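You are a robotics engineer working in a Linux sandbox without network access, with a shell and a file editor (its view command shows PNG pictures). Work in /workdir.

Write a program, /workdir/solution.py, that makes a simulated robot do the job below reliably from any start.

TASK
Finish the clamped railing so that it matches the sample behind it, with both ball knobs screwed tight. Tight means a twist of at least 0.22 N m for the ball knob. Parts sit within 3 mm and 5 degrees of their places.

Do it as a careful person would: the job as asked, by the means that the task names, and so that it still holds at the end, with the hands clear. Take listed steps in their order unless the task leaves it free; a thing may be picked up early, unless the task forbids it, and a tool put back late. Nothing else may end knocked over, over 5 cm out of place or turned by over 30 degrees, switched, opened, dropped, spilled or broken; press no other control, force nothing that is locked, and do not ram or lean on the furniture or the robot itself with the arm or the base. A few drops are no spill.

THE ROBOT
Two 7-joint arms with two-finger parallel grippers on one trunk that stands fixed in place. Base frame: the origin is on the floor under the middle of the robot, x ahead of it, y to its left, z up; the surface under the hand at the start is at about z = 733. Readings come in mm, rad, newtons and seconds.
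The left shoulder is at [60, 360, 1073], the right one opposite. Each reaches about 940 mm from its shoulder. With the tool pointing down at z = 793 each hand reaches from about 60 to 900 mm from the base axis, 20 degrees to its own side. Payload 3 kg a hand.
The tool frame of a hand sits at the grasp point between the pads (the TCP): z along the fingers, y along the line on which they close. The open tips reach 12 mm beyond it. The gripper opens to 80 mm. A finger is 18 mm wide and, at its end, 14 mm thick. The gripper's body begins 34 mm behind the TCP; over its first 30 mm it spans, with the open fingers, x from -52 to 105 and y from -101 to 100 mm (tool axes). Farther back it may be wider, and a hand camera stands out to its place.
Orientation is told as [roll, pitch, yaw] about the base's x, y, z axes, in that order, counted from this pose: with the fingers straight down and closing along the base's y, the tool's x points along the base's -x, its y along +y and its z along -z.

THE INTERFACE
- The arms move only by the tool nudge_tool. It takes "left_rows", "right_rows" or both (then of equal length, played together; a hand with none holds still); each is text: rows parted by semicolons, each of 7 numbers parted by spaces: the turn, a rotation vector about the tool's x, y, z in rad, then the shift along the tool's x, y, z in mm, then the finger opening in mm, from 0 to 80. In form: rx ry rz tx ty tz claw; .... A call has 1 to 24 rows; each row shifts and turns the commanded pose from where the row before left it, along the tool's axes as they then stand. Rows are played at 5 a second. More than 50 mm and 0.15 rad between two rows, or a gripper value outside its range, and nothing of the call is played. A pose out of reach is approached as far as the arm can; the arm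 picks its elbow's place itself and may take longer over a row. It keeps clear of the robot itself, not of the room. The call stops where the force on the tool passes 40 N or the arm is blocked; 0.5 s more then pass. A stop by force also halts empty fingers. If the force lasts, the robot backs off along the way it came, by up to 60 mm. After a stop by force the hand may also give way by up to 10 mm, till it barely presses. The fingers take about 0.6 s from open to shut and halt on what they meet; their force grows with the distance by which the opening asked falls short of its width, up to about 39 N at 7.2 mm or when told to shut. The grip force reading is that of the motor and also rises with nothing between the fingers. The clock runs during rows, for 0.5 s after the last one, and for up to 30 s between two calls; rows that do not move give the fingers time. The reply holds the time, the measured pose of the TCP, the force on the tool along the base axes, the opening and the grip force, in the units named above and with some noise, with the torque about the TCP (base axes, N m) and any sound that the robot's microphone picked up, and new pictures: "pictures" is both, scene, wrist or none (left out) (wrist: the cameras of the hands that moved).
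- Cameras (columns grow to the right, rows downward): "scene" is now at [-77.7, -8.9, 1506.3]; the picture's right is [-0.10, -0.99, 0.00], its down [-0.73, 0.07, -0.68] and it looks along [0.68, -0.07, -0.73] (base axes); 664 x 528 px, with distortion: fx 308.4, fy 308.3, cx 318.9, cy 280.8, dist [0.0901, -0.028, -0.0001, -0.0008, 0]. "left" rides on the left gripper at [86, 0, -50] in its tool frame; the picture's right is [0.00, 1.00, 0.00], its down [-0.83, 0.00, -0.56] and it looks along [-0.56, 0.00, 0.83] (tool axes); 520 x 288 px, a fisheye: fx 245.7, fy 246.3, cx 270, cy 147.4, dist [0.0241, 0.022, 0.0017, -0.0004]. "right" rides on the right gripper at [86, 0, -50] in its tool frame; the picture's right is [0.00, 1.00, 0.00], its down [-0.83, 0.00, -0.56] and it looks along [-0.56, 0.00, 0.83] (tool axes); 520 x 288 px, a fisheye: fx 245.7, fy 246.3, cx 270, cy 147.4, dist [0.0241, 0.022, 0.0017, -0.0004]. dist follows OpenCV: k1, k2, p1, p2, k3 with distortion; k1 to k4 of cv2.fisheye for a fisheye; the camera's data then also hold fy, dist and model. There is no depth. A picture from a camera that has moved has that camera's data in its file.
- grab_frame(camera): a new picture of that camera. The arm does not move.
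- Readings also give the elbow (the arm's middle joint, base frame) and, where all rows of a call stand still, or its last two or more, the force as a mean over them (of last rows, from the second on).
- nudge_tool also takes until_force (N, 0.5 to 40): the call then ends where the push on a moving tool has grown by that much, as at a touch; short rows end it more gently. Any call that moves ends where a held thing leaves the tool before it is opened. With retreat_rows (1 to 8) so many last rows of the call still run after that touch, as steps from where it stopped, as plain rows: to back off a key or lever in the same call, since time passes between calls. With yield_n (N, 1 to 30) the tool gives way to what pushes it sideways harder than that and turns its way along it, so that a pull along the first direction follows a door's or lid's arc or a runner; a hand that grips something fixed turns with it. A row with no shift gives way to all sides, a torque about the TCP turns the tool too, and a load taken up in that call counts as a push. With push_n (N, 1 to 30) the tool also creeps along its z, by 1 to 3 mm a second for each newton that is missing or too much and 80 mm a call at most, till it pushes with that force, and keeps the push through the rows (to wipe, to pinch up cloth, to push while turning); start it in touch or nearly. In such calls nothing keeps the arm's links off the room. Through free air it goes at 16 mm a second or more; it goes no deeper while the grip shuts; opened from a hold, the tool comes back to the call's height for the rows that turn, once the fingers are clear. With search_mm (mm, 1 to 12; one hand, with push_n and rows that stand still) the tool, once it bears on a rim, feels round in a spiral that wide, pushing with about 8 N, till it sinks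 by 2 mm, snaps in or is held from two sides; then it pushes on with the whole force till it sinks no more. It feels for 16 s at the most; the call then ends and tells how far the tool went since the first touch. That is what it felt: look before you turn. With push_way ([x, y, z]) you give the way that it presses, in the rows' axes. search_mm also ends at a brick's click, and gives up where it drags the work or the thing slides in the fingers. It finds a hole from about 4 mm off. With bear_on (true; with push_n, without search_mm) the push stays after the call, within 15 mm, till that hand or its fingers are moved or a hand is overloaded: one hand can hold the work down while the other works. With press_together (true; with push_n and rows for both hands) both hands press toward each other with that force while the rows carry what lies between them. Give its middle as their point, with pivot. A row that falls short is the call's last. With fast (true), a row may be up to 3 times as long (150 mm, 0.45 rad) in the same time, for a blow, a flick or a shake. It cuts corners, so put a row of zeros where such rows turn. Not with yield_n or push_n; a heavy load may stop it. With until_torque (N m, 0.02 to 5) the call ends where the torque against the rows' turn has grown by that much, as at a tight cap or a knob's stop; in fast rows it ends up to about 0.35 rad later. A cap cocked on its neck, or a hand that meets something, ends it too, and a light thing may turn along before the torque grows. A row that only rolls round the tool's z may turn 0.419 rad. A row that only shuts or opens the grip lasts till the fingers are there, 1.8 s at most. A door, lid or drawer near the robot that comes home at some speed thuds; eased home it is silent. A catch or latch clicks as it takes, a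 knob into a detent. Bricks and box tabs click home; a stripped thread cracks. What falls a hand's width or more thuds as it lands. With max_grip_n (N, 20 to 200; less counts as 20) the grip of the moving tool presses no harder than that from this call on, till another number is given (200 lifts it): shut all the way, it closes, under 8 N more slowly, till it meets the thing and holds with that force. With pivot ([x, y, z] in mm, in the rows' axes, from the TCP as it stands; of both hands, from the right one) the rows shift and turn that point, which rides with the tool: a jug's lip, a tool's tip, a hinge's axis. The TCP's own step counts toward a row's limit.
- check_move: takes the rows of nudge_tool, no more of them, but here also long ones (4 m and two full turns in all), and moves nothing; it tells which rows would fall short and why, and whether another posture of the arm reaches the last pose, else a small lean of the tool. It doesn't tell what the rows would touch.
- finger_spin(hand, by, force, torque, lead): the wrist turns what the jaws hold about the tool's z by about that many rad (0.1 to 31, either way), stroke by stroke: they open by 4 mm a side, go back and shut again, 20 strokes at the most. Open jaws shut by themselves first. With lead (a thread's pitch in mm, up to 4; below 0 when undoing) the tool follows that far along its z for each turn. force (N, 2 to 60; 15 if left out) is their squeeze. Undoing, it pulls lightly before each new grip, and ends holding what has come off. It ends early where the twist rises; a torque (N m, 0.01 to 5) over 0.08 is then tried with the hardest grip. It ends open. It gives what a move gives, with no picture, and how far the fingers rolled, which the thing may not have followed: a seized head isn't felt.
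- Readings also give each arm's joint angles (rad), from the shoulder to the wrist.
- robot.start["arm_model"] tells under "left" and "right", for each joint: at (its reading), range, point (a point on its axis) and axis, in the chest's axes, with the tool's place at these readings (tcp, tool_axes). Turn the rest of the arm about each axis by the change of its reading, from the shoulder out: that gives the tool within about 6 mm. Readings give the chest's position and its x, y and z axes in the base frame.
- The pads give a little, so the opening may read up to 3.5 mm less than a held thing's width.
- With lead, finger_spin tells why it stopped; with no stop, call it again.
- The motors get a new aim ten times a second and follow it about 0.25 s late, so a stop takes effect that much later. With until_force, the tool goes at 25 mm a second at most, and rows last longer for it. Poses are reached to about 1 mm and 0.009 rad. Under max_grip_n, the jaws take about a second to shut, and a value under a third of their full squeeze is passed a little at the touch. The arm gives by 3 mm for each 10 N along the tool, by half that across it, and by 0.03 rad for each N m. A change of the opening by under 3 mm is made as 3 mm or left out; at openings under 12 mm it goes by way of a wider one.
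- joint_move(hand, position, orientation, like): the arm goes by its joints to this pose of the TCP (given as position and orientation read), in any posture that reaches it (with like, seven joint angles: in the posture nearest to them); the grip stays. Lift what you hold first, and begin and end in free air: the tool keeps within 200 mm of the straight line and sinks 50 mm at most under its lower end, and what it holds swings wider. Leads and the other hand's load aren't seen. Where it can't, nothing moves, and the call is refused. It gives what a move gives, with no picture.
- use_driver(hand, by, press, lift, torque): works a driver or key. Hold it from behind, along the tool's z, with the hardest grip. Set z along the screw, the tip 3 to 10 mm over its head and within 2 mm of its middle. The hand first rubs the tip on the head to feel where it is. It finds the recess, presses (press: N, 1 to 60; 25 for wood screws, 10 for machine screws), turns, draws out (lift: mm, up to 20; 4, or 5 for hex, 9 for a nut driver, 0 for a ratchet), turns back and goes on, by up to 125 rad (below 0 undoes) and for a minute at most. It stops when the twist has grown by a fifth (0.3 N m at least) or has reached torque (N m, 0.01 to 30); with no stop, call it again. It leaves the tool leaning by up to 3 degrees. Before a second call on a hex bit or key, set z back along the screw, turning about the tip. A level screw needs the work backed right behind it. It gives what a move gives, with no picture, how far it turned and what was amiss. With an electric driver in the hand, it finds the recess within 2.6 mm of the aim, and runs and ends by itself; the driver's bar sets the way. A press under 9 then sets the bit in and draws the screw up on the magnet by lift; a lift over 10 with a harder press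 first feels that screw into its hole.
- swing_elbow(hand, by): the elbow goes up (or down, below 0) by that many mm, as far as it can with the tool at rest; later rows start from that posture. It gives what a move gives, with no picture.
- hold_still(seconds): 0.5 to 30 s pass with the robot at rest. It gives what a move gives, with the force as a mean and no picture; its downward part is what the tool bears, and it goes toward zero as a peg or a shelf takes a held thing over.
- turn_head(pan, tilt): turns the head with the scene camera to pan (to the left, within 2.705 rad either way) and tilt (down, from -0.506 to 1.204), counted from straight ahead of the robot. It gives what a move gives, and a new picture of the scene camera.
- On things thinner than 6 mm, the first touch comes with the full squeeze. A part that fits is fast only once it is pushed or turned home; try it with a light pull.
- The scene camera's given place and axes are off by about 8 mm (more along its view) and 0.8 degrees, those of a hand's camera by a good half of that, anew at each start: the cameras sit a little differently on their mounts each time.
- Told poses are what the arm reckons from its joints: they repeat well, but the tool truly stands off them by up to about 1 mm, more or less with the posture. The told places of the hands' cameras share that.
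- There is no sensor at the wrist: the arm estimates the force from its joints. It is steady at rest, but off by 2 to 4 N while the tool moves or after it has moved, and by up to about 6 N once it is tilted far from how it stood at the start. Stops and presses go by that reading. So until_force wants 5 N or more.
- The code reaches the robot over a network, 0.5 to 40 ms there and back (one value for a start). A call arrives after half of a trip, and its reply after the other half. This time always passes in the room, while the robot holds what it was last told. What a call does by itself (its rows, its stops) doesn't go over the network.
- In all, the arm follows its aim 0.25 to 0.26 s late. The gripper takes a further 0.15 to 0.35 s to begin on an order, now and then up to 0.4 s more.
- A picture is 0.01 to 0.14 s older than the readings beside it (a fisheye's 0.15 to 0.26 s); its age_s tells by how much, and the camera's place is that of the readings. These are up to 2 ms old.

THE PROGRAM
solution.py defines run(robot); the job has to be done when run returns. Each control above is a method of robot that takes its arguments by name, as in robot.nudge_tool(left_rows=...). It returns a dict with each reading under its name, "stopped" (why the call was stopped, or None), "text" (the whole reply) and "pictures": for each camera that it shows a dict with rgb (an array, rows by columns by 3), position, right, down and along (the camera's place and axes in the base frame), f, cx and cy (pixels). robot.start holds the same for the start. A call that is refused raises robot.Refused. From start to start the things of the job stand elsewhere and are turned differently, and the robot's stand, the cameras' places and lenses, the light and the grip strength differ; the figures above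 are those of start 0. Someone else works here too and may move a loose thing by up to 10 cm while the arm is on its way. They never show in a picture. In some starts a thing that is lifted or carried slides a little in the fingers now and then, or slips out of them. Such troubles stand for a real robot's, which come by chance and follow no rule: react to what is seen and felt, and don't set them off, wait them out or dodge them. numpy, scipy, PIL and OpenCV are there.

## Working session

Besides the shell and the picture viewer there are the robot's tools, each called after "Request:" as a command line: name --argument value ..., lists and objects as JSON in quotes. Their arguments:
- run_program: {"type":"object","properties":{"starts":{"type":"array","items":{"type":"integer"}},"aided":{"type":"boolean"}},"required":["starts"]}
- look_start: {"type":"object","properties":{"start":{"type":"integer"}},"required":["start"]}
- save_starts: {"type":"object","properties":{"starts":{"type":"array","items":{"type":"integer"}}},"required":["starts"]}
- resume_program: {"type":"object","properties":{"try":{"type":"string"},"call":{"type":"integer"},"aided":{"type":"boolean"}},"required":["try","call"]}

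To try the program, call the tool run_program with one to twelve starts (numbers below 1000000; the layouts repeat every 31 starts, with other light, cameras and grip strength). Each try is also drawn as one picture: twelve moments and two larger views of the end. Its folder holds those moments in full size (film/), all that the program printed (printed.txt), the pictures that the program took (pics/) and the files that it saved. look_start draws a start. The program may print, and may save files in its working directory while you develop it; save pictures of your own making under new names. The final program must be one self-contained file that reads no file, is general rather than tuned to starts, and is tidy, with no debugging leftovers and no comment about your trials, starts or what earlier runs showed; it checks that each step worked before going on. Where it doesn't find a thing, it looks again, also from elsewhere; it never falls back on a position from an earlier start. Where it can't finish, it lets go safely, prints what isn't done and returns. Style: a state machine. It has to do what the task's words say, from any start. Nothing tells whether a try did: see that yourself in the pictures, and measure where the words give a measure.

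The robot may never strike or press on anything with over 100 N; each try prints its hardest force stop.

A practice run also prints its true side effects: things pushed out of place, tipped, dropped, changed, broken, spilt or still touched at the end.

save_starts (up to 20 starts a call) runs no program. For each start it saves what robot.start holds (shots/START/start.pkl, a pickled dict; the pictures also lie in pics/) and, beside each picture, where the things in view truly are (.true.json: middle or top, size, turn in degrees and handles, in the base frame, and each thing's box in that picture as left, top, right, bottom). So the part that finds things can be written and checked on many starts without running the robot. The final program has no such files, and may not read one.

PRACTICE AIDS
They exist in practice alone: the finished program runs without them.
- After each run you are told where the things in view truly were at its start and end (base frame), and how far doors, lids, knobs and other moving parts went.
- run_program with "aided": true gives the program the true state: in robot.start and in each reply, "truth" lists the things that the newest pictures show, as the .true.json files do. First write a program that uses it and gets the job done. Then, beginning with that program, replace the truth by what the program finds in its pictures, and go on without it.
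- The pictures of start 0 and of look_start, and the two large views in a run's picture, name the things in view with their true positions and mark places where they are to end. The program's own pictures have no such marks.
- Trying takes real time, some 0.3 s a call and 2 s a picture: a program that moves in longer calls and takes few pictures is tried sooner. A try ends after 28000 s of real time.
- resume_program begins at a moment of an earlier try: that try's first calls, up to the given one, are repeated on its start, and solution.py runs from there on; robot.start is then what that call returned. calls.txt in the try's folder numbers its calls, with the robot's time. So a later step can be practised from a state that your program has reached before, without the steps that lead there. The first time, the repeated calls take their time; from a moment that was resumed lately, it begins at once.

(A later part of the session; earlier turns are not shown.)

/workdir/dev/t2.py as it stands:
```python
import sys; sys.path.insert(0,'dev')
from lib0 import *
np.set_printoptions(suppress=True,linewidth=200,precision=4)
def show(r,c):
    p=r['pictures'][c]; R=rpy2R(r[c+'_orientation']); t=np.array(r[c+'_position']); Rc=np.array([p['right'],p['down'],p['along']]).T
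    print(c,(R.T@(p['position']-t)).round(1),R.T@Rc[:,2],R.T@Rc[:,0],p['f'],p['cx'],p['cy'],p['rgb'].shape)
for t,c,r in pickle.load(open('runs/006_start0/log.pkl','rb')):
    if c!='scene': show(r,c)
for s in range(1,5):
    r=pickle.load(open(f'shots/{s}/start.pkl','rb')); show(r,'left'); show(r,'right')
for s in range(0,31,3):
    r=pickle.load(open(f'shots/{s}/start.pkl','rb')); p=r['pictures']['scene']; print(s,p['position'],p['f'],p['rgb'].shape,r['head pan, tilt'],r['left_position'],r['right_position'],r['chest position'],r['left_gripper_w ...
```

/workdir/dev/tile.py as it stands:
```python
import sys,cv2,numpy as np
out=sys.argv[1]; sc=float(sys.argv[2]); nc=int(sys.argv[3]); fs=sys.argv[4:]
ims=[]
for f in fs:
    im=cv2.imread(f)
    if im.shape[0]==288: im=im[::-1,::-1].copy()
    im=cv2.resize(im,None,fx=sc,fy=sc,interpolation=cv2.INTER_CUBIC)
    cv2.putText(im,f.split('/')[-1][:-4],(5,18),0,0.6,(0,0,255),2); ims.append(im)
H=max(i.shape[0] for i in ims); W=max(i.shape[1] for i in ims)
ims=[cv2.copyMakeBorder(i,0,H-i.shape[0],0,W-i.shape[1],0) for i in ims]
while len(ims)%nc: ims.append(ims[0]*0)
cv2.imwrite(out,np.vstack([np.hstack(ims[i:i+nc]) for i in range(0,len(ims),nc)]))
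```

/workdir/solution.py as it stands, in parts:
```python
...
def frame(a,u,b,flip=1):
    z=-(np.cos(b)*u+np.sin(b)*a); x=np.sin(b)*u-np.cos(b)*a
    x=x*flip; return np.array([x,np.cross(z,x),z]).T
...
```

Request:
run_program --starts '[0]' --aided true

```text
start 0: the program ran to its end; ended at 28 s after 32 calls; force stops 0; side effects: none; picture: runs/012_start0/film.png
truly, at the start (base frame, mm): brown vase baluster middle [463.0, -63.0, 749.0], turned -34.0 degrees; teal bobbin baluster middle [660.0, -410.0, 828.0], turned -90.0 degrees; brown vase baluster middle [792.0, 26.0, 749.0], turned -166.0 degrees; teal bobbin baluster middle [730.0, -410.0, 828.0], turned -90.0 degrees; brown vase baluster middle [820.0, 231.0, 749.0], turned 36.0 degrees; top rail middle [555.0, -91.0, 746.0], turned -84.0 degrees; ball knob middle [497.0, -349.0, 757.0], turned -84.0 degrees; ball knob middle [645.0, -516.0, 757.0], turned -97.0 degrees
truly, at the end (base frame, mm): brown vase baluster middle [619.0, -37.0, 749.0], turned -53.0 degrees; teal bobbin baluster middle [660.0, -410.0, 828.0], turned -90.0 degrees; brown vase baluster middle [792.0, 26.0, 749.0], turned -166.0 degrees; teal bobbin baluster middle [730.0, -410.0, 828.0], turned -90.0 degrees; brown vase baluster middle [820.0, 231.0, 749.0], turned 36.0 degrees; top rail middle [555.0, -90.0, 746.0], turned -84.0 degrees; ball knob middle [497.0, -349.0, 757.0], turned -84.0 degrees; ball knob middle [645.0, -516.0, 757.0], turned -97.0 degrees
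wn vase baluster [820.0, 231.0, 749.0] 36.0 92 [726.0, 771.0]
right at [ 500.9 -101.4 1050.6] err [ 0.9 -1.4  0.6] [-0.003 -0.002 -0.006] q [0.414, -0.239, 0.155, 2.552, 1.452, 0.328, 1.44] F [-1.6, 0.6, -0.8] w 24.7 t 15.7
right at [ 520.1  -99.9 1049.2] err [ 0.1  0.1 -0.8] [0.002 0.001 0.002] q [-1.325, -0.442, 2.025, 1.995, 2.569, -0.567, 1.484] F [-4.9, 2.1, -0.8] w 24.7 t 18.8
right at [ 528.  -101.3 1051.4] err [-12.   -1.3   1.4] [-0.024 -0.156  2.055] q [-1.363, -0.461, 1.948, 1.92, 2.876, -0.564, 2.056] F [-3.0, 2.7, 0.4] w 24.7 t 21.8
    brown vase baluster [580.0, -154.0, 1031.0] -143.0 76 [988.0, 1074.0]
    brown vase baluster [792.0, 26.0, 749.0] -166.0 92 [726.0, 771.0]
    brown vase baluster [820.0, 231.0, 749.0] 36.0 92 [726.0, 771.0]
right at [ 529.1 -101.3 1051.3] err [-158.1 -113.3   82.5] [-0.024 -0.156  2.055] q [-1.37, -0.461, 1.951, 1.918, 2.876, -0.564, 2.056] F [-3.6, 1.5, 0.5] w 24.7 t 22.6
    brown vase baluster [581.0, -154.0, 1031.0] -143.0 76 [988.0, 1074.0]
    brown vase baluster [792.0, 26.0, 749.0] -166.0 92 [726.0, 771.0]
    brown vase baluster [820.0, 231.0, 749.0] 36.0 92 [726.0, 771.0]
right at [ 530.1 -101.3 1051.5] err [-157.1 -113.3  112.7] [-0.01  -0.155  2.048] q [-1.389, -0.447, 1.97, 1.913, 2.876, -0.565, 2.053] F [-3.3, 0.5, -0.2] w 24.7 t 23.3
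    brown vase baluster [581.0, -154.0, 1030.0] -143.0 76 [986.0, 1074.0]
    brown vase baluster [792.0, 26.0, 749.0] -166.0 92 [726.0, 771.0]
    brown vase baluster [820.0, 231.0, 749.0] 36.0 92 [726.0, 771.0]
right at [ 540.5 -102.3 1051.9] err [-146.7 -114.3  137.1] [ 0.01  -0.146  2.022] q [-1.47, -0.428, 2.033, 1.885, 2.876, -0.565, 2.051] F [-4.6, 2.4, 0.2] w 24.7 t 26.3
    brown vase baluster [591.0, -155.0, 1028.0] -144.0 74 [982.0, 1074.0]
    brown vase baluster [792.0, 26.0, 749.0] -166.0 92 [726.0, 771.0]
    brown vase baluster [820.0, 231.0, 749.0] 36.0 92 [726.0, 771.0]
    brown vase baluster [639.0, -37.0, 752.0] -176.0 87 [725.0, 778.0]
    brown vase baluster [792.0, 26.0, 749.0] -166.0 92 [726.0, 771.0]
    brown vase baluster [820.0, 231.0, 749.0] 36.0 92 [726.0, 771.0]
right at [ 540.5 -102.4 1051.9] err [-104.2 -114.4   90.6] [ 0.01  -0.146  2.022] q [-1.47, -0.428, 2.035, 1.885, 2.876, -0.565, 2.051] F [-5.0, 2.2, 0.6] w 44.8 t 28.2
    brown vase baluster [619.0, -37.0, 749.0] -57.0 92 [728.0, 770.0]
    brown vase baluster [792.0, 26.0, 749.0] -166.0 92 [726.0, 771.0]
    brown vase baluster [820.0, 231.0, 749.0] 36.0 92 [726.0, 771.0]
```

```bash
cd /workdir; grep -v -e '792.0' -e '820.0' runs/012_start0/printed.txt | head -30 | cut -c1-220
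```

```text
left at [ 449.1  450.3 1100.4] err [-0.9  0.3  0.4] [-0.005  0.002  0.002] q [0.073, -0.497, -0.272, 2.475, -0.134, 1.152, -0.112] F [-0.8, -1.5, -0.1] w 80.2 t 2.1
right at [ 450.2 -215.5  999.7] err [ 0.2 -0.5 -0.3] [ 0.002  0.002 -0.006] q [0.033, -0.314, 0.323, 2.592, 0.127, 0.852, 1.765] F [0.4, -0.1, 0.7] w 80.2 t 5.2
right at [ 420.6 -124.8  899.8] err [-0.5  0.3  0.6] [-0.001  0.     0.001] q [0.429, -0.058, 0.152, 2.693, 2.309, 0.4, 0.52] F [-1.4, 1.1, 0.0] w 44.8 t 7.6
    brown vase baluster [463.0, -63.0, 749.0] -34.0 92 [726.0, 771.0]
right at [ 407.9 -142.4  770.1] err [-1.   0.9  0.4] [-0.006 -0.002  0.004] q [0.382, 0.347, 0.077, 2.642, 2.546, 0.679, 0.089] F [-0.1, 2.2, -0.5] w 44.8 t 8.9
    brown vase baluster [463.0, -63.0, 749.0] -34.0 92 [726.0, 771.0]
right at [ 421.4 -125.4  748.7] err [ 0.3 -0.3 -0.5] [-0.     0.001 -0.005] q [0.403, 0.445, 0.08, 2.555, 2.594, 0.679, 0.065] F [-0.9, 1.4, 0.6] w 44.8 t 10.6
    brown vase baluster [463.0, -63.0, 749.0] -34.0 92 [726.0, 771.0]
24.7
    brown vase baluster [463.0, -62.0, 749.0] -34.0 92 [726.0, 771.0]
right at [ 420.1 -124.8  849.7] err [-1.   0.3  0.5] [-0.     0.001  0.007] q [0.394, 0.105, 0.148, 2.66, 2.452, 0.487, 0.304] F [-0.7, 1.2, -2.1] w 24.7 t 13.9
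    brown vase baluster [461.0, -62.0, 849.0] -33.0 92 [827.0, 872.0]
right at [ 500.9 -101.4 1050.6] err [ 0.9 -1.4  0.6] [-0.003 -0.002 -0.006] q [0.414, -0.239, 0.155, 2.552, 1.452, 0.328, 1.44] F [-1.6, 0.6, -0.8] w 24.7 t 15.7
right at [ 520.1  -99.9 1049.2] err [ 0.1  0.1 -0.8] [0.002 0.001 0.002] q [-1.325, -0.442, 2.025, 1.995, 2.569, -0.567, 1.484] F [-4.9, 2.1, -0.8] w 24.7 t 18.8
right at [ 528.  -101.3 1051.4] err [-12.   -1.3   1.4] [-0.024 -0.156  2.055] q [-1.363, -0.461, 1.948, 1.92, 2.876, -0.564, 2.056] F [-3.0, 2.7, 0.4] w 24.7 t 21.8
    brown vase baluster [580.0, -154.0, 1031.0] -143.0 76 [988.0, 1074.0]
right at [ 529.1 -101.3 1051.3] err [-158.1 -113.3   82.5] [-0.024 -0.156  2.055] q [-1.37, -0.461, 1.951, 1.918, 2.876, -0.564, 2.056] F [-3.6, 1.5, 0.5] w 24.7 t 22.6
    brown vase baluster [581.0, -154.0, 1031.0] -143.0 76 [988.0, 1074.0]
right at [ 530.1 -101.3 1051.5] err [-157.1 -113.3  112.7] [-0.01  -0.155  2.048] q [-1.389, -0.447, 1.97, 1.913, 2.876, -0.565, 2.053] F [-3.3, 0.5, -0.2] w 24.7 t 23.3
    brown vase baluster [581.0, -154.0, 1030.0] -143.0 76 [986.0, 1074.0]
right at [ 540.5 -102.3 1051.9] err [-146.7 -114.3  137.1] [ 0.01  -0.146  2.022] q [-1.47, -0.428, 2.033, 1.885, 2.876, -0.565, 2.051] F [-4.6, 2.4, 0.2] w 24.7 t 26.3
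    brown vase baluster [591.0, -155.0, 1028.0] -144.0 74 [982.0, 1074.0]
    brown vase baluster [639.0, -37.0, 752.0] -176.0 87 [725.0, 778.0]
right at [ 540.5 -102.4 1051.9] err [-104.2 -114.4   90.6] [ 0.01  -0.146  2.022] q [-1.47, -0.428, 2.035, 1.885, 2.876, -0.565, 2.051] F [-5.0, 2.2, 0.6] w 44.8 t 28.2
    brown vase baluster [619.0, -37.0, 749.0] -57.0 92 [728.0, 770.0]
```

```bash
cd /workdir
sed -i "s/^for t,c,r in pickle.load.*//; s/^    if c!='scene': show(r,c)//" dev/t2.py; python3 dev/t2.py; cat dev/m1.py | head -40; ls runs/004_start0/pics | grep png | tr '\n' ' '; python3 dev/tile.py dev/a.png 1.2 3 runs/012_start0/pics/00[1-6]_right.png
```

```text
left [ 85.4   0.2 -51.4] [-0.5617  0.0007  0.8273] [ 0.0011  1.     -0.0002] 245.7 270.0 147.4 (288, 520, 3)
right [ 86.2  -0.9 -50.8] [-0.5621  0.0014  0.8271] [ 0.002   1.     -0.0005] 245.7 270.0 147.4 (288, 520, 3)
left [ 85.6   0.2 -51.2] [-0.5633 -0.0016  0.8263] [-0.0006  1.      0.0015] 245.7 270.0 147.4 (288, 520, 3)
right [ 86.5  -0.9 -51.2] [-0.5631 -0.0017  0.8263] [-0.0014  1.      0.0011] 245.7 270.0 147.4 (288, 520, 3)
left [ 87.2  -0.5 -51.4] [-0.5626 -0.0002  0.8268] [0.0011 1.     0.0011] 245.7 270.0 147.4 (288, 520, 3)
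right [ 86.    1.3 -51. ] [-0.562  -0.0007  0.8272] [-0.0007  1.      0.0004] 245.7 270.0 147.4 (288, 520, 3)
left [ 86.8  -0.4 -51.2] [-0.5618  0.0007  0.8273] [ 0.0009  1.     -0.0002] 245.7 270.0 147.4 (288, 520, 3)
right [ 86.2   0.9 -50.8] [-0.5618 -0.0004  0.8273] [0.     1.     0.0006] 245.7 270.0 147.4 (288, 520, 3)
0 [ -77.7   -8.9 1506.3] 308.4 (528, 664, 3) [-0.103, 0.822] [522.7, 144.8, 1105.2] [529.6, -214.7, 1131.3] [0.2, -0.1, 1072.8] 80.2 [ 60. 360.   0.]
3 [ -75.7  -13.8 1510.7] 269.7 (528, 664, 3) [-0.155, 0.773] [496.9, 228.2, 1106.2] [489.7, -283.9, 1113.5] [-0.1, 0.1, 1072.9] 79.9 [ 60. 360.   0.]
6 [ -77.6   -1.6 1505.9] 293.8 (528, 664, 3) [-0.019, 0.827] [503.5, 255.9, 1093.8] [554.3, -95.2, 1182.2] [-0.1, -0.0, 1073.1] 79.9 [ 60. 360.   0.]
9 [ -77.    11.8 1508.1] 318.4 (528, 664, 3) [0.134, 0.803] [476.4, 258.2, 1143.3] [542.9, -138.1, 1099.7] [-0.1, -0.1, 1073.1] 80.0 [ 60. 360.   0.]
12 [ -75.5    1.1 1509.3] 339.2 (528, 664, 3) [0.012, 0.789] [486.3, 265.5, 1180.9] [564.1, -137.4, 1113.8] [0.1, 0.1, 1073.1] 80.0 [ 60. 360.   0.]
15 [ -75.4  -12.2 1510.8] 353.5 (528, 664, 3) [-0.136, 0.771] [632.1, 281.0, 1087.9] [586.5, -342.9, 1158.9] [0.1, -0.1, 1072.9] 80.0 [ 60. 360.   0.]
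18 [ -79.7   -6.8 1503.3] 292.6 (528, 664, 3) [-0.08, 0.859] [562.5, 253.8, 1178.0] [653.7, -184.7, 1087.3] [-0.0, -0.0, 1073.1] 80.0 [ 60. 360.   0.]
21 [ -81.2  -34.7 1511.4] 337.1 (528, 664, 3) [-0.398, 0.764] [333.5, 39.3, 1159.2] [374.9, -350.5, 1083.2] [-0.1, 0.1, 1072.8] 80.1 [ 60. 360.   0.]
24 [ -81.2  -31.1 1509.2] 304.9 (528, 664, 3) [-0.36, 0.791] [527.3, -12.1, 1092.9] [464.5, -468.1, 1167.6] [0.0, -0.0, 1072.9] 80.0 [ 60. 360.   0.]
27 [ -74.4    3.5 1511.2] 302.9 (528, 664, 3) [0.038, 0.768] [558.0, 281.6, 1168.7] [528.7, -224.9, 1135.0] [0.0, 0.0, 1073.1] 80.0 [ 60. 360.   0.]
30 [ -71.7   -2.4 1516.1] 312.4 (528, 664, 3) [-0.026, 0.714] [567.1, 324.5, 1176.7] [574.1, -203.8, 1163.5] [0.2, -0.1, 1073.1] 80.1 [ 60. 360.   0.]
import sys; sys.path.insert(0,'dev')
import numpy; numpy.set_printoptions(suppress=True,linewidth=200)
from cam0 import *
from scipy.optimize import least_squares
log=pickle.load(open('runs/004_start0/log.pkl','rb'))
V={t:r['pictures'][c] for t,c,r in log}
def fl(x,y,ox=0,oy=0): return np.array([519-((x-ox+.5)/1.9-.5),287-((y-oy+.5)/1.9-.5)])
obs={'fix':[fl(323,285),fl(398,285),fl(476,286),fl(553,286),fl(628,285)],
'fixnear':[fl(x,y,988) for x,y in[(1212,274),(1333,276),(1470,278),(1606,278),(1723,278)]],
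'post':[fl(x,y,0,547) for x,y in[(80,986),(137,997),(205,1008),(282,1018),(371,1025)]],
'teal':[None]+[fl(x,y,988,547) for x,y in[(1015,874),(1058,879),(1110,883),(1171,888)]]}
ball={'fix':fl(793,519),'knob':fl(484,251)}; ball2={'post':fl(847,1053,0,547),'teal':fl(1654,954,988,547)}
def res(x):
    r=[]
    for t,o in obs.items():
        c=Cam(V[t],x[:6])
        for i,u in enumerate(o):
            if u is not None: r+=list(c.proj([x[8]+(i-2)*x[6]*x[10],x[9]-(i-2)*x[6],x[7]])-u)
    for t,u in ball.items(): r+=list(Cam(V[t],x[:6]).proj([497,-349,761])-u)
    for t,u in ball2.items(): r+=list(Cam(V[t],x[:6]).proj([645,-516,761])-u)
    return np.array(r)
o=least_squares(res,[0]*6+[55,763,700,-100,0]); print(o.x.round(4),np.round(o.fun,1))
np.save('dev/d0.npy',o.x[:6])
d=o.x[:6]
def grid(im,ra,rb,res):
    im=(255*(im/255.)**0.7).astype(np.uint8).copy()
    for a in range(int(np.ceil(ra[0]/10))*10,int(ra[1]),10):
        x=int((a-ra[0])/res); cv2.line(im,(x,0),(x,10),(255,0,0)); cv2.putText(im,str(a),(x,22),0,0.35,(255,0,0))
    for a in range(int(np.ceil(rb[0]/10))*10,int(rb[1]),10):
        y=int((a-rb[0])/res); cv2.line(im,(0,y),(10,y),(255,0,0)); cv2.putText(im,str(a),(12,y+4),0,0.35,(255,0,0))
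    return im
a=grid(Cam(V['fixnear'],d).rect([o.x[8],o.x[9],o.x[7]],[0,-1,0],[-1,0,0],(-220,220),(-50,50),0.25),(-220,220),(-50,50),.25)
b=grid(Cam(V['fix'],d).rect([555,-91,759],[np.cos(np.radians(-84)),np.sin(np.radians(-84)),0],[np.sin(np.radians(-84)),-np.cos(np.radians(-84)),0],(-220,220),(-50,50),0.25),(-220,220),(-50,50),.25)
c=grid(Cam(V['post'],d).rect([o.x[8],o.x[9],733],[0,-1,0],[0,0,-1],(-220,220),(-240,10),0.25),(-220,220),(-240,10),.25)
cv2.imwrite('dev/a.png',np.vstack([a,b,c])[...,::-1])
def show(t,o,a,b,ra,rb,res): return grid(Cam(V[t],d).rect(o,a,b,ra,rb,res),ra,rb,res)
def facing(t,o,ax):
    c=Cam(V[t],d); v=np.array(o)-c.p; b=np.cross(v,ax); return b/np.linalg.norm(b)
th=np.radians(-34-90); ax=np.array([np.cos(th)*np.cos(.04),np.sin(th)*np.cos(.04),-np.sin(.04)])
I=[]
000_left.png 000_right.png 000_scene.png 003_scene.png 005_right.png 008_right.png 011_right.png 014_right.png 016_right.png 020_right.png 023_right.png 027_left.png 
```

View /workdir/dev/a.png

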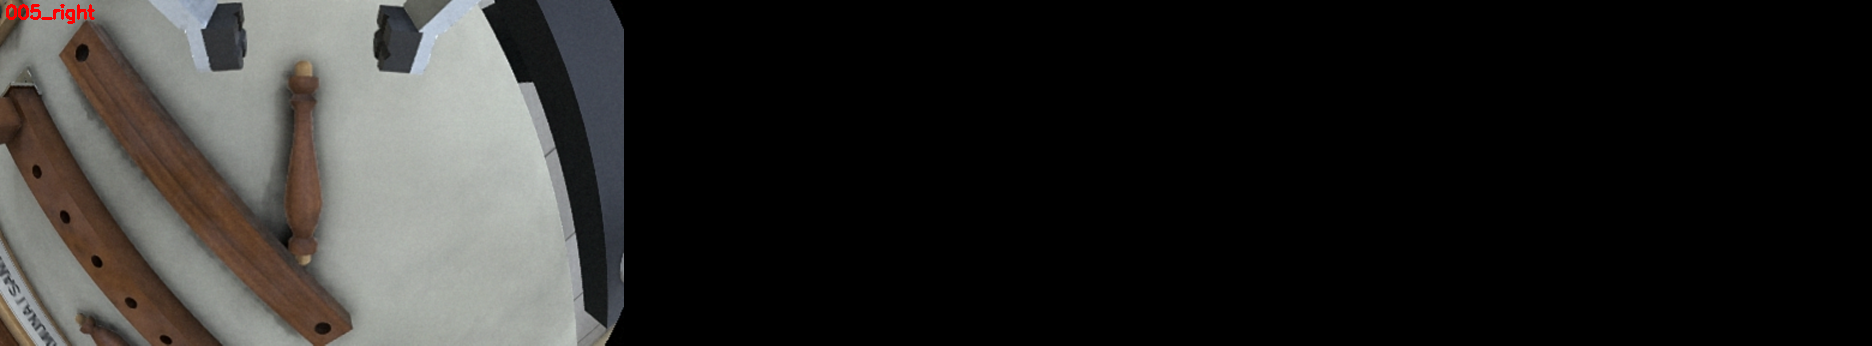

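```bash
mkdir -p /workdir/dev/src; cd /workdir/dev/src
cat > 01_base.py <<'E'
"""Finish a clamped railing so that it matches the sample behind it.

The robot finds the frame, calibrates its cameras on it, reads the order of the balusters from the
sample and finds the loose parts. Each part is then picked and taken to its place. A part that no
grip takes there directly is first laid down where one does. Lengths are mm, angles rad, and poses
4 x 4 matrices in the base frame.
"""
import itertools
from dataclasses import dataclass, field

import cv2
import numpy as np
from scipy.spatial import ConvexHull
from scipy.spatial.transform import Rotation

HANDS = ("left", "right")
TABLE = 733.0
UP = np.array([0.0, 0.0, 1.0])
TOOL_DOWN = np.diag([-1.0, 1.0, -1.0])


class Setback(Exception):
    """A step did not work; the job goes on from a new look at the table."""


# ---------------------------------------------------------------- geometry

def unit(v):
    return v / (np.linalg.norm(v, axis=-1, keepdims=True) + 1e-12)


def turn(vector):
    vector = np.asarray(vector, float)
    return Rotation.from_rotvec(vector.reshape(-1, 3)).as_matrix().reshape(vector.shape + (3,))


def turn_vector(matrix):
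    return Rotation.from_matrix(matrix.reshape(-1, 3, 3)).as_rotvec().reshape(matrix.shape[:-1])


def yawed(angle):
    return turn(np.multiply.outer(angle, UP))


def wrapped(angle):
    return (angle + np.pi) % (2 * np.pi) - np.pi


def angle_between(a, b):
    return np.arctan2(np.linalg.norm(np.cross(a, b), axis=-1), np.sum(a * b, axis=-1))


def shortest_turn(a, b):
    """The rotation vector that takes direction a to direction b."""
    return unit(np.cross(a, b)) * angle_between(a, b)[..., None]


def pose(position=(0, 0, 0), rotation=np.eye(3)):
    position = np.asarray(position, float)
    out = np.zeros(np.broadcast_shapes(position.shape[:-1], rotation.shape[:-2]) + (4, 4))
    out[..., :3, :3], out[..., :3, 3], out[..., 3, 3] = rotation, position, 1
    return out


def place(poses):
    return poses[..., :3, 3]


def axes(poses):
    return poses[..., :3, :3]


def inverse(poses):
    return np.linalg.inv(poses)


def shifted(poses, offset):
    return pose(place(poses) + offset, axes(poses))


def carried(poses, points):
    """Points given in the axes of one or many poses, in the outer frame."""
    return points @ np.swapaxes(axes(poses), -1, -2) + place(poses)[..., None, :]


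def grid(*ranges):
    return np.stack(np.meshgrid(*ranges, indexing="ij"), -1).reshape(-1, len(ranges)).astype(float)


def ramp(value, low, high):
    return np.clip((value - low) / (high - low), 0, 1)
E
cat > 02_shapes.py <<'E'
# ---------------------------------------------------------------- shapes of the things

class Piece:
    """A convex solid of one colour, with points along its edges and the two faces that meet there."""

    def __init__(self, corners, colour, spacing):
        self.corners, self.colour = corners, colour
        self.low, self.high = corners.min(0), corners.max(0)
        hull = ConvexHull(corners)
        self.planes = np.unique(hull.equations.round(5), axis=0)
        rows = []
        for face, (normal, others) in enumerate(zip(hull.equations[:, :3], hull.neighbors)):
            for side, other in enumerate(others):
                if other > face and normal @ hull.equations[other, :3] < 0.9999:
                    a, b = corners[np.delete(hull.simplices[face], side)]
                    count = max(1, round(np.linalg.norm(b - a) / spacing))
                    for share in (np.arange(count) + 0.5) / count:
                        rows.append([a + share * (b - a), unit(b - a), normal, hull.equations[other, :3]])
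        self.edges = np.array(rows)


def block(low, high, colour, spacing=6.0):
    return Piece(grid(*zip(low, high)), colour, spacing)


def turned(profile, colour, x=0.0, z=0.0):
    """A solid of revolution about the z axis from (height, radius) pairs."""
    ring = np.linspace(0, 2 * np.pi, 20, endpoint=False)
    corners = [[x + 1.006 * r * np.cos(a), 1.006 * r * np.sin(a), z + s] for s, r in profile for a in ring]
    return Piece(np.array(corners), colour, 3.5)


def mirrored(profile):
    return [(-s, r) for s, r in profile]


class Shape:
    """A union of convex pieces; holes are (x, y, z, radius) in faces that look along z."""

    def __init__(self, name, pieces, holes=(), round_=False):
        self.name, self.pieces, self.round = name, pieces, round_
        self.holes = np.array(holes, float).reshape(-1, 4)
        self.edges = np.concatenate([p.edges for p in pieces])
        self.edge_colours = np.concatenate([[p.colour] * len(p.edges) for p in pieces])
        points = np.concatenate([p.corners for p in pieces] + [self.edges[:, 0]])
        self.skin = points[np.unique(np.round(points / 5), axis=0, return_index=True)[1]]
        self.cloud = points[np.unique(np.round(points / 12), axis=0, return_index=True)[1]]
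        self.middles = pose([(p.low + p.high) / 2 for p in pieces])
        self.halves = np.array([(p.high - p.low) / 2 for p in pieces])


TENON = [(75, 7), (86, 7), (89, 4.5)]
COLLAR = [(61, 9), (67, 13), (75, 13)]


def baluster(name, colour, runs):
    ends = [turned(TENON, "pale"), turned(mirrored(TENON), "pale")]
    return Shape(name, ends + [turned(run, colour) for run in runs + [COLLAR, mirrored(COLLAR)]], round_=True)


VASE = baluster("brown baluster", "brown", [
    [(-61, 8.5), (-50, 13.5), (-40, 16), (-31, 17), (-15, 15), (0, 12.3), (15, 9.5)],
    [(15, 9.5), (30, 7.8)], [(30, 7.8), (47, 7)], [(47, 7), (56, 11.5), (61, 9)]])
BOBBIN_HALF = [[(16, 9), (22, 13), (28, 8)], [(28, 8), (55, 8), (61, 9)]]
BOBBIN = baluster("teal baluster", "teal", BOBBIN_HALF + [mirrored(run) for run in BOBBIN_HALF]
                  + [[(-16, 9), (-8, 14), (8, 14), (16, 9)]])
BALL = [(20 * np.sin(a), 20 * np.cos(a)) for a in np.radians(np.arange(-63, 82, 18))] + [(20, 0.5)]
KNOB = Shape("ball knob", [turned(BALL, "brown"), turned([(-28, 15), (-22, 15), (-17, 10)], "brown")], round_=True)
KNOB_BASE = 28.0

POST_X, SLOT_X = 178.0, 56.0 * np.arange(-2, 3)
FRAME_FOOT, POST_TOP, STUD_TOP = 36.0, 150.0, 188.0
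RAIL = Shape("top rail", [block((-200, -23, -13), (200, 23, 13), "brown")],
             holes=[(x, 0, 13, 8.5) for x in (-POST_X, POST_X)])


def frame_pieces():
    """Bottom rail and posts, with the origin in the mouth of the middle hole and x along the rail."""
    return [block((-200, -25, -FRAME_FOOT), (200, 25, 0), "brown")] + [
        block((x - 19, -19, 0), (x + 19, 19, POST_TOP), "brown") for x in (-POST_X, POST_X)]


FRAME = Shape("frame", frame_pieces() + [piece for x in (-POST_X, POST_X) for piece in (
    turned([(POST_TOP, 8), (173, 8), (176, 5.5)], "pale", x),
    turned([(176, 4), (STUD_TOP, 4)], "steel", x),
    block((x * 1.2 - 18, -27, -FRAME_FOOT), (x * 1.2 + 18, 27, 2), "steel"))],
    holes=[(x, 0, 0, 7.5) for x in SLOT_X])
SAMPLE_FOOT = 94.0
SAMPLE = Shape("sample", frame_pieces() + [
    block((-200, -23, POST_TOP), (200, 23, 176), "brown"),
    block((-210, -50, -SAMPLE_FOOT), (210, 50, -FRAME_FOOT), "other"),
    block((-130, -17, 0), (130, 17, POST_TOP), "other")]
    + [turned(BALL, "brown", x, 176 + KNOB_BASE) for x in (-POST_X, POST_X)])
LONG_RACK = Shape("rack", [block((-100, -17, -10), (100, 17, 10), "pale")])
SHORT_RACK = Shape("rack", [block((-65, -17, -10), (65, 17, 10), "pale")])


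@dataclass(eq=False)
class Thing:
    shape: Shape
    pose: np.ndarray
    failures: int = 0


def solids(things):
    """The boxes round the pieces of some things, as poses and half sizes."""
    return (np.concatenate([t.pose @ t.shape.middles for t in things] + [np.zeros((0, 4, 4))]),
            np.concatenate([t.shape.halves for t in things] + [np.zeros((0, 3))]))


def joined(*boxes):
    return tuple(np.concatenate(part) for part in zip(*boxes))


def hidden(eyes, points, boxes, margin=1.0):
    """Which lines of sight from the eyes to the points pass through one of the boxes."""
    eyes, points = np.broadcast_arrays(eyes, points)
    back, half = inverse(boxes[0]), boxes[1][:, None] + margin
    start = carried(back, eyes.reshape(-1, 3))
    way = carried(back, points.reshape(-1, 3)) - start
    way[np.abs(way) < 1e-9] = 1e-9
    a, b = (-half - start) / way, (half - start) / way
    enter, leave = np.minimum(a, b).max(-1), np.maximum(a, b).min(-1)
    return ((enter < leave) & (enter < 1) & (leave > 0)).any(0).reshape(points.shape[:-1])


# ---------------------------------------------------------------- shape of a hand, in tool axes

HAND_CAMERA = pose([86, 0, -51], np.array([[0, 1, 0], [-0.827, 0, -0.562], [-0.562, 0, 0.827]]).T)
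HAND_BODY = np.array([[(-32, -102, -100), (32, 102, -34)], [(-52, -16, -85), (-32, 16, -45)],
                      [(32, -14, -85), (106, 14, -34)], [(-48, -55, -165), (48, 55, -100)]], float)


def box_skin(low, high, spacing):
    points = grid(*[np.linspace(a, b, int(np.ceil((b - a) / spacing)) + 1) for a, b in zip(low, high)])
    return points[(np.isclose(points, low) | np.isclose(points, high))[:, :2].any(1) | np.isclose(points[:, 2], high[2])]


BODY_CLOUD = np.concatenate([box_skin(low, high, step) for (low, high), step in zip(HAND_BODY, (12, 16, 15, 25))])


def finger_cloud(opening):
    rings = [(12, 9, 14), (2, 9, 14), (-8, 9.5, 16), (-20, 10, 21), (-34, 10.5, 26)]
    return np.array([[x * width, side * (opening / 2 + y * thick), z] for z, width, thick in rings
                     for x in (-1, 0, 1) for y in (0, 0.5, 1) for side in (-1, 1)])


def hand_cloud(opening):
    return np.concatenate([finger_cloud(opening), BODY_CLOUD])


def hand_boxes(tool, opening):
    """What a hand hides from a camera: the fingers and the body."""
    middles = [(0, side * (opening / 2 + y), z) for side in (-1, 1) for y, z in ((7, 0), (14, -23))] + [(0, 0, -67)]
    halves = [(10, 8, 13), (11, 15, 11)] * 2 + [(32, 102, 33)]
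    return tool @ pose(middles), np.array(halves, float)
E
cat > 03_view.py <<'E'
# ---------------------------------------------------------------- cameras and pictures

@dataclass
class Camera:
    """What is learnt about a camera: the colour of the table in it, and how it sits off its told pose."""
    spread: np.ndarray
    white: np.ndarray = None
    offset: np.ndarray = field(default_factory=lambda: np.zeros(6))


def tint(rgb, colour):
    """How much a colour, taken relative to the table's, looks like a material (0 to 1)."""
    logs = np.log(np.maximum(rgb, 0) + 0.02)
    red, yellow = logs[..., 0] - logs[..., 1], logs[..., 1] - logs[..., 2]
    if colour == "brown":
        return ramp(red - 0.45 * yellow, 0.06, 0.14)
    if colour == "teal":
        return ramp(-red, 0.08, 0.22)
    return ramp(red + yellow, 0.2, 0.34) * ramp(red, 0.04, 0.1) * ramp(-red, -0.36, -0.26)


class View:
    """A picture with its camera's pose and lens, and the boxes of the robot that may hide things in it."""

    def __init__(self, picture, camera, robot_boxes):
        self.camera, self.robot_boxes = camera, robot_boxes
        left, _, right = np.linalg.svd(np.array([picture["right"], picture["down"], picture["along"]], float).T)
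        self.told = pose(picture["position"], left @ right)
        self.focal = np.array([picture["f"], picture.get("fy", picture["f"])])
        self.centre = np.array([picture["cx"], picture["cy"]])
        self.dist = np.append(picture.get("dist", []), np.zeros(5))
        self.fisheye = picture.get("model") == "fisheye"
        self.rgb = np.asarray(picture["rgb"], np.float32)
        if camera.white is None:
            table = grid(np.arange(350, 900, 20), np.arange(-500, 500, 20), [TABLE])
            pixels, seen = self.project(table)
            seen &= ~hidden(self.eye, table, robot_boxes, 10)
            camera.white = np.median(self.sample(pixels[seen]), axis=0)
        self.rgb = self.rgb / camera.white

    @property
    def pose(self):
        return self.told @ pose(self.camera.offset[:3], turn(self.camera.offset[3:]))

    @property
    def eye(self):
        return place(self.pose)

    def project(self, points):
        """The pixels of points, and which of them lie in the picture."""
        own = self.pose
        x, y, z = np.moveaxis((points - place(own)) @ axes(own), -1, 0)
        k = self.dist
        if self.fisheye:
            radius = np.hypot(x, y) + 1e-9
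            angle = np.arctan2(radius, z)
            scale = angle * np.polyval([k[3], k[2], k[1], k[0], 1], angle ** 2) / radius
            flat, ahead = np.stack([x * scale, y * scale], -1), angle < 1.3
        else:
            x, y = x / np.maximum(z, 1), y / np.maximum(z, 1)
            r2 = x * x + y * y
            scale = np.polyval([k[4], k[1], k[0], 1], r2)
            flat = np.stack([x * scale + 2 * k[2] * x * y + k[3] * (r2 + 2 * x * x),
                             y * scale + k[2] * (r2 + 2 * y * y) + 2 * k[3] * x * y], -1)
            ahead = (z > 1) & (r2 < 2)
        pixels = flat * self.focal + self.centre
        size = np.array(self.rgb.shape[1::-1])
        return pixels, ahead & ((pixels > 3) & (pixels < size - 4)).all(-1)

    def sample(self, pixels, image=None):
        """The picture, or an image of its size, between its pixels."""
        image = self.rgb if image is None else image
        count = pixels[..., 0].size
        flat = np.zeros((count // 1024 + 1, 1024, 2), np.float32)
        flat.reshape(-1, 2)[:count] = np.clip(pixels.reshape(-1, 2), -1, 2000)
        out = cv2.remap(image, flat, None, cv2.INTER_LINEAR, borderMode=cv2.BORDER_REPLICATE)
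        return out.reshape((-1,) + image.shape[2:])[:count].reshape(pixels.shape[:-1] + image.shape[2:])

    def tinted(self, colour):
        return tint(cv2.GaussianBlur(self.rgb, (0, 0), 0.7), colour).astype(np.float32)

    def mm_per_pixel(self, points):
        return np.linalg.norm(points - self.eye, axis=-1) / self.focal[0]


# ---------------------------------------------------------------- fitting a shape to its edges

def outline(shape, eye):
    """Points on a shape's outline and on the rims of its holes, with tangents, outward ways and colours."""
    points, tangents, first, second = np.moveaxis(shape.edges, 1, 0)
    sight = points - eye
    keep = (np.sum(sight * first, 1) * np.sum(sight * second, 1) < 0) & np.isin(shape.edge_colours, list(CHROMA))
    points, tangents, colours = points[keep], tangents[keep], shape.edge_colours[keep]
    outward = unit(np.cross(tangents, sight[keep]))
    outward *= np.sign(np.sum(outward * (first + second)[keep], 1))[:, None]
    rays = points + outward * (0.6 + 0.004 * np.linalg.norm(sight[keep], axis=1))[:, None] - eye
    free = np.ones(len(points), bool)
    for piece in shape.pieces:
        slope, height = rays @ piece.planes[:, :3].T, piece.planes @ np.append(eye, 1)
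        meet = -height / np.where(np.abs(slope) < 1e-9, 1e-9, slope)
        free &= np.where(slope < 0, meet, 0).max(1) > np.where(slope >= 0, meet, np.inf).min(1)
    parts = [(points[free], tangents[free], outward[free], colours[free])]
    ring = yawed(np.linspace(0, 2 * np.pi, 20, endpoint=False))
    for hole in shape.holes:
        if unit(eye - hole[:3])[2] > 0.35:
            rim = hole[:3] + hole[3] * ring[:, :, 0]
            seen = ~hidden(eye, rim + 2 * UP, (shape.middles, shape.halves), 0.5)
            parts.append((rim[seen], ring[seen, :, 1], ring[seen, :, 0], np.full(seen.sum(), "hole")))
    return [np.concatenate(column) for column in zip(*parts)]


CHROMA = {"brown": np.array([1, -1.45, 0.45]), "teal": np.array([-1, 1, 0]), "pale": np.array([0.6, 0, -0.6])}


@dataclass
class Edges:
    """Outline points of a shape in one view and where the picture has an edge beside each."""
    view: View
    points: np.ndarray
    normals: np.ndarray
    targets: np.ndarray
    weights: np.ndarray
    due: np.ndarray

    def misses(self, at):
        return np.sum((self.view.project(carried(at, self.points))[0] - self.targets) * self.normals, 1)


def find_edges(view, shape, at, boxes, reach):
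    """Looks across a shape's outline, reach mm either way, for a step from its colour to another."""
    points, tangents, outward, colours = outline(shape, carried(inverse(at), view.eye[None])[0])
    world = carried(at, points)
    pixels, seen = view.project(world)
    seen[seen] = ~hidden(view.eye, world[seen], joined(boxes, view.robot_boxes))
    points, tangents, outward, colours, world, pixels = (
        column[seen] for column in (points, tangents, outward, colours, world, pixels))
    along = unit(view.project(carried(at, points + 0.1 * tangents))[0] - pixels)
    normals = along[:, ::-1] * [1, -1]
    normals *= np.sign(np.sum(normals * (view.project(carried(at, points + 0.1 * outward))[0] - pixels), 1))[:, None]
    span = np.clip(reach / view.mm_per_pixel(world), 1.5, 24)
    steps = np.arange(-2 * np.ceil(span.max(initial=2)) - 6, 2 * np.ceil(span.max(initial=2)) + 7) / 2
    lines = pixels[:, None] + steps[:, None] * normals[:, None]
    rgb = sum(view.sample(lines + side * along[:, None]) for side in (-1, 0, 1)) / 3
    count = len(steps) - 12

    def window(*offsets):
        return sum(rgb[:, 6 + k:6 + k + count] for k in offsets) / len(offsets)

    inner, outer, step = window(-5, -4, -3, -2), window(2, 3, 4, 5), window(-2, -1) - window(1, 2)
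    gate, strength = np.zeros((2,) + inner.shape[:2])
    for colour in np.unique(colours):
        own = colours == colour
        if colour == "hole":
            gate[own] = ramp(1 - inner[own, :, 0] / (outer[own, :, 0] + 0.01), 0.15, 0.4)
            strength[own] = np.maximum(-step[own, :, 0], 0)
        else:
            gate[own] = ramp(tint(inner[own], colour) - tint(outer[own], colour), 0.15, 0.7)
            strength[own] = np.maximum(step[own] @ CHROMA[colour], 0) + 0.25 * np.abs(step[own].mean(-1))
    offsets = steps[6:-6]
    peak = np.zeros(gate.shape, bool)
    peak[:, 1:-1] = (strength[:, 1:-1] >= strength[:, :-2]) & (strength[:, 1:-1] > strength[:, 2:])
    near = np.abs(offsets) / span[:, None]
    merit = gate * np.sqrt(strength) * peak * np.exp(-0.7 * near ** 2) * (near <= 1)
    best, row = np.clip(merit.argmax(1), 1, count - 2), np.arange(len(points))
    before, top, after = (strength[row, best + k] for k in (-1, 0, 1))
    found = offsets[best] + 0.25 * np.clip((after - before) / (2 * top - before - after + 1e-9), -1, 1)
    weights = gate[row, best] * (merit[row, best] > 0)
    alike = np.zeros(len(points))
    for colour in set(colours) & set(CHROMA):
        alike[colours == colour] = tint(outer[colours == colour, count // 2], colour)
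    behind = hidden(view.eye, world + 600 * unit(world - view.eye), boxes) & (alike > 0.5)
    return Edges(view, points, normals, pixels + found[:, None] * normals, weights, ~behind)


@dataclass
class Fit:
    pose: np.ndarray
    support: float
    count: int
    error: float


def nudged(at, step):
    return pose(place(at) + step[:3], turn(step[3:]) @ axes(at))


def fit_shape(shape, guess, views, boxes, prior, reaches=(12, 7, 4, 2.5), calibrate=()):
    """Moves a shape, and the mounts of the cameras to calibrate, till its outline lies on the edges.

    prior(pose) gives residuals, in standard deviations, for what is known without the pictures.
    """
    at, swell = guess, 0.0
    for reach in reaches:
        found = [e for e in (find_edges(view, shape, at, boxes, reach) for view in views) if len(e.points)]
        if not found:
            return Fit(guess, 0.0, 0, np.inf)
        scales = np.concatenate([np.clip(0.35 * reach / e.view.mm_per_pixel(carried(at, e.points)), 0.7, 8) for e in found])
        weights = np.concatenate([e.weights / np.sqrt(1 + e.weights.sum() / 60) for e in found])

        def residuals(step):
            mounts = [camera.offset for camera in calibrate]
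            for k, camera in enumerate(calibrate):
                camera.offset = mounts[k] + step[7 + 6 * k:13 + 6 * k]
            moved = nudged(at, step[:6])
            out = np.concatenate([e.misses(moved) + swell + step[6] for e in found]
                                 + [prior(moved), [(swell + step[6]) / 0.15], step[:6] / [30, 30, 30, 0.5, 0.5, 0.5]]
                                 + [camera.offset / camera.spread for camera in calibrate])
            for camera, mount in zip(calibrate, mounts):
                camera.offset = mount
            return out

        probes = np.array([0.05] * 3 + [5e-4] * 3 + [0.05] + ([0.05] * 3 + [2e-4] * 3) * len(calibrate))
        base = residuals(0 * probes)
        slopes = np.stack([(residuals(probe) - base) / probe.sum() for probe in np.diag(probes)], 1)
        step, trust = 0 * probes, np.ones(len(base))
        for loose in (2, 1.5, 1, 1, 1):
            trust[:len(weights)] = weights / (1 + ((base + slopes @ step)[:len(weights)] / (loose * scales)) ** 2) ** 2
            step = -np.linalg.solve((slopes.T * trust) @ slopes, (slopes.T * trust) @ base)
        at, swell = nudged(at, step[:6]), swell + step[6]
        for k, camera in enumerate(calibrate):
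            camera.offset = camera.offset + step[7 + 6 * k:13 + 6 * k]
    good = np.concatenate([e.weights > 0.3 for e in found]) & (np.abs(base + slopes @ step)[:len(weights)] < 1.5 * scales)
    due = good | np.concatenate([e.due for e in found])
    spread = np.linalg.inv((slopes.T * trust) @ slopes)[:3, :3]
    return Fit(at, good.sum() / max(due.sum(), 1), int(good.sum()), float(np.sqrt(np.linalg.eigvalsh(spread)[-1])))


def near_prior(known, shift, twist):
    """A pose lies near a known one, by so many mm along and rad about its own axes."""
    back = inverse(known)

    def prior(at):
        change = back @ at
        return np.concatenate([place(change) / shift, turn_vector(axes(change)) / twist])
    return prior


def level_prior(height, axis_rise=1.0, give=0.7):
    """A thing rests with its origin at this height and its z axis rising by this sine."""
    def prior(at):
        lean = at[:2, 2] if axis_rise == 1 else [at[2, 2] - axis_rise]
        return np.append(np.divide(lean, 0.006 * give), (at[2, 3] - height) / give)
    return prior
E
cd /workdir; cat > dev/build.py <<'E'
import glob,sys
def source(dev=None):
    s='\n\n'.join(open(f).read().rstrip('\n')+'\n' for f in sorted(glob.glob('/workdir/dev/src/*.py')))
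    for d in dev or []: s+='\n\n'+open(f'/workdir/dev/{d}.py').read()
    return s
if __name__=='__main__':
    s=source(sys.argv[1:]); compile(s,'solution.py','exec'); open('/workdir/solution.py','w').write(s); print(len(s.split('\n')),'lines')
E
cat > dev/S.py <<'E'
import sys,pickle,json,time,glob; sys.path.insert(0,'/workdir/dev')
import build
open('/tmp/sol_dev.py','w').write(build.source()); sys.path.insert(0,'/tmp')
from sol_dev import *
import sol_dev
np.set_printoptions(suppress=True,linewidth=200,precision=2)
NOBOX=solids([])
def overlay(view,items,boxes=NOBOX,sc=3,crop=None,reach=2.5):
    im=np.clip(view.rgb*150,0,255); im=(255*(im/255)**0.75).astype(np.uint8)[...,::-1]
    im=cv2.resize(im,None,fx=sc,fy=sc,interpolation=cv2.INTER_CUBIC); allp=[]
    for shape,at in items:
        e=find_edges(view,shape,at,boxes,reach)
        if not len(e.points): continue
        px=view.project(carried(at,e.points))[0]; allp.append(px)
        for p,t,w,d in zip(px,e.targets,e.weights,e.due):
            cv2.circle(im,tuple(((p+.5)*sc).astype(int)),1,(0,255,0) if w>.3 else (0,0,255) if d else (255,128,0),-1)
            if w>.3: cv2.line(im,tuple(((p+.5)*sc).astype(int)),tuple(((t+.5)*sc).astype(int)),(0,255,255),1)
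    if crop is not None and allp:
        p=np.concatenate(allp); a=np.maximum(p.min(0)-crop,0)*sc; b=(p.max(0)+crop)*sc; im=im[int(a[1]):int(b[1]),int(a[0]):int(b[0])]
    return im[::-1,::-1].copy() if view.fisheye else im
def sheet(ims,path='/workdir/dev/a.png',W=1900):
    rows=[];cur=[];w=0
    for i in ims:
        if cur and w+i.shape[1]>W: rows.append(cur);cur=[];w=0
        cur.append(i); w+=i.shape[1]+4
    rows.append(cur); out=[]
    for r in rows:
        H=max(i.shape[0] for i in r); x=np.hstack([cv2.copyMakeBorder(i,0,H-i.shape[0]+4,0,4,0) for i in r]); out.append(x)
    Wm=max(o.shape[1] for o in out); cv2.imwrite(path,np.vstack([cv2.copyMakeBorder(o,0,0,0,Wm-o.shape[1],0) for o in out]))
def true_thing(t):
    n=t['name']; c=np.array(t['centre'],float); yaw=np.radians(t['yaw']); tilt=np.radians(t['tilt'])
    if n=='top rail': return Thing(RAIL,pose(c,yawed(yaw)))
    R=yawed(yaw)@turn([tilt,0,0])
    if n.startswith('ball'): return Thing(KNOB,pose(c+4*R[:,2],R))
    return Thing(VASE if n.startswith('brown') else BOBBIN,pose(c,R))
E
cat > dev/t3.py <<'E'
from S import *
log=pickle.load(open('/workdir/runs/004_start0/log.pkl','rb')); st=pickle.load(open('/workdir/shots/0/start.pkl','rb'))
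cams={c:Camera(np.array([5,5,5,.009,.009,.009])) for c in('left','right','scene')}
for c in cams: View(st['pictures'][c],cams[c],NOBOX)
V={t:View(r['pictures'][c],cams[c],NOBOX) for t,c,r in log}; print([(t,c) for t,c,r in log])
F=pose([690,-100,769],yawed(np.pi/2)); vs=[V[t] for t,c,r in log if c=='right']
t0=time.time(); f=fit_shape(FRAME,F,vs,NOBOX,level_prior(769,give=2),reaches=(12,9,6,4,2.5,2),calibrate=[cams['right']]); print(time.time()-t0,place(f.pose),turn_vector(axes(f.pose))*100,f.support,f.count,f.error,cams['right'].offset*[1,1,1,1e3,1e3,1e3])
sheet([overlay(V[t],[(FRAME,f.pose)],crop=10) for t in('fix','fixnear','post','teal')])
E
cd dev; python3 t3.py
```

```text
[('scene', 'scene'), ('fix', 'right'), ('fixnear', 'right'), ('post', 'right'), ('teal', 'right'), ('knob', 'right'), ('brown', 'right'), ('sample', 'right'), ('rack', 'left')]
0.2195744514465332 [691.54 -97.73 770.06] [ -0.88  -1.97 157.53] 0.761757902852737 988 1.0641175804909508 [ 5.26  0.02  5.75  0.74 -0.66 -2.49]
```

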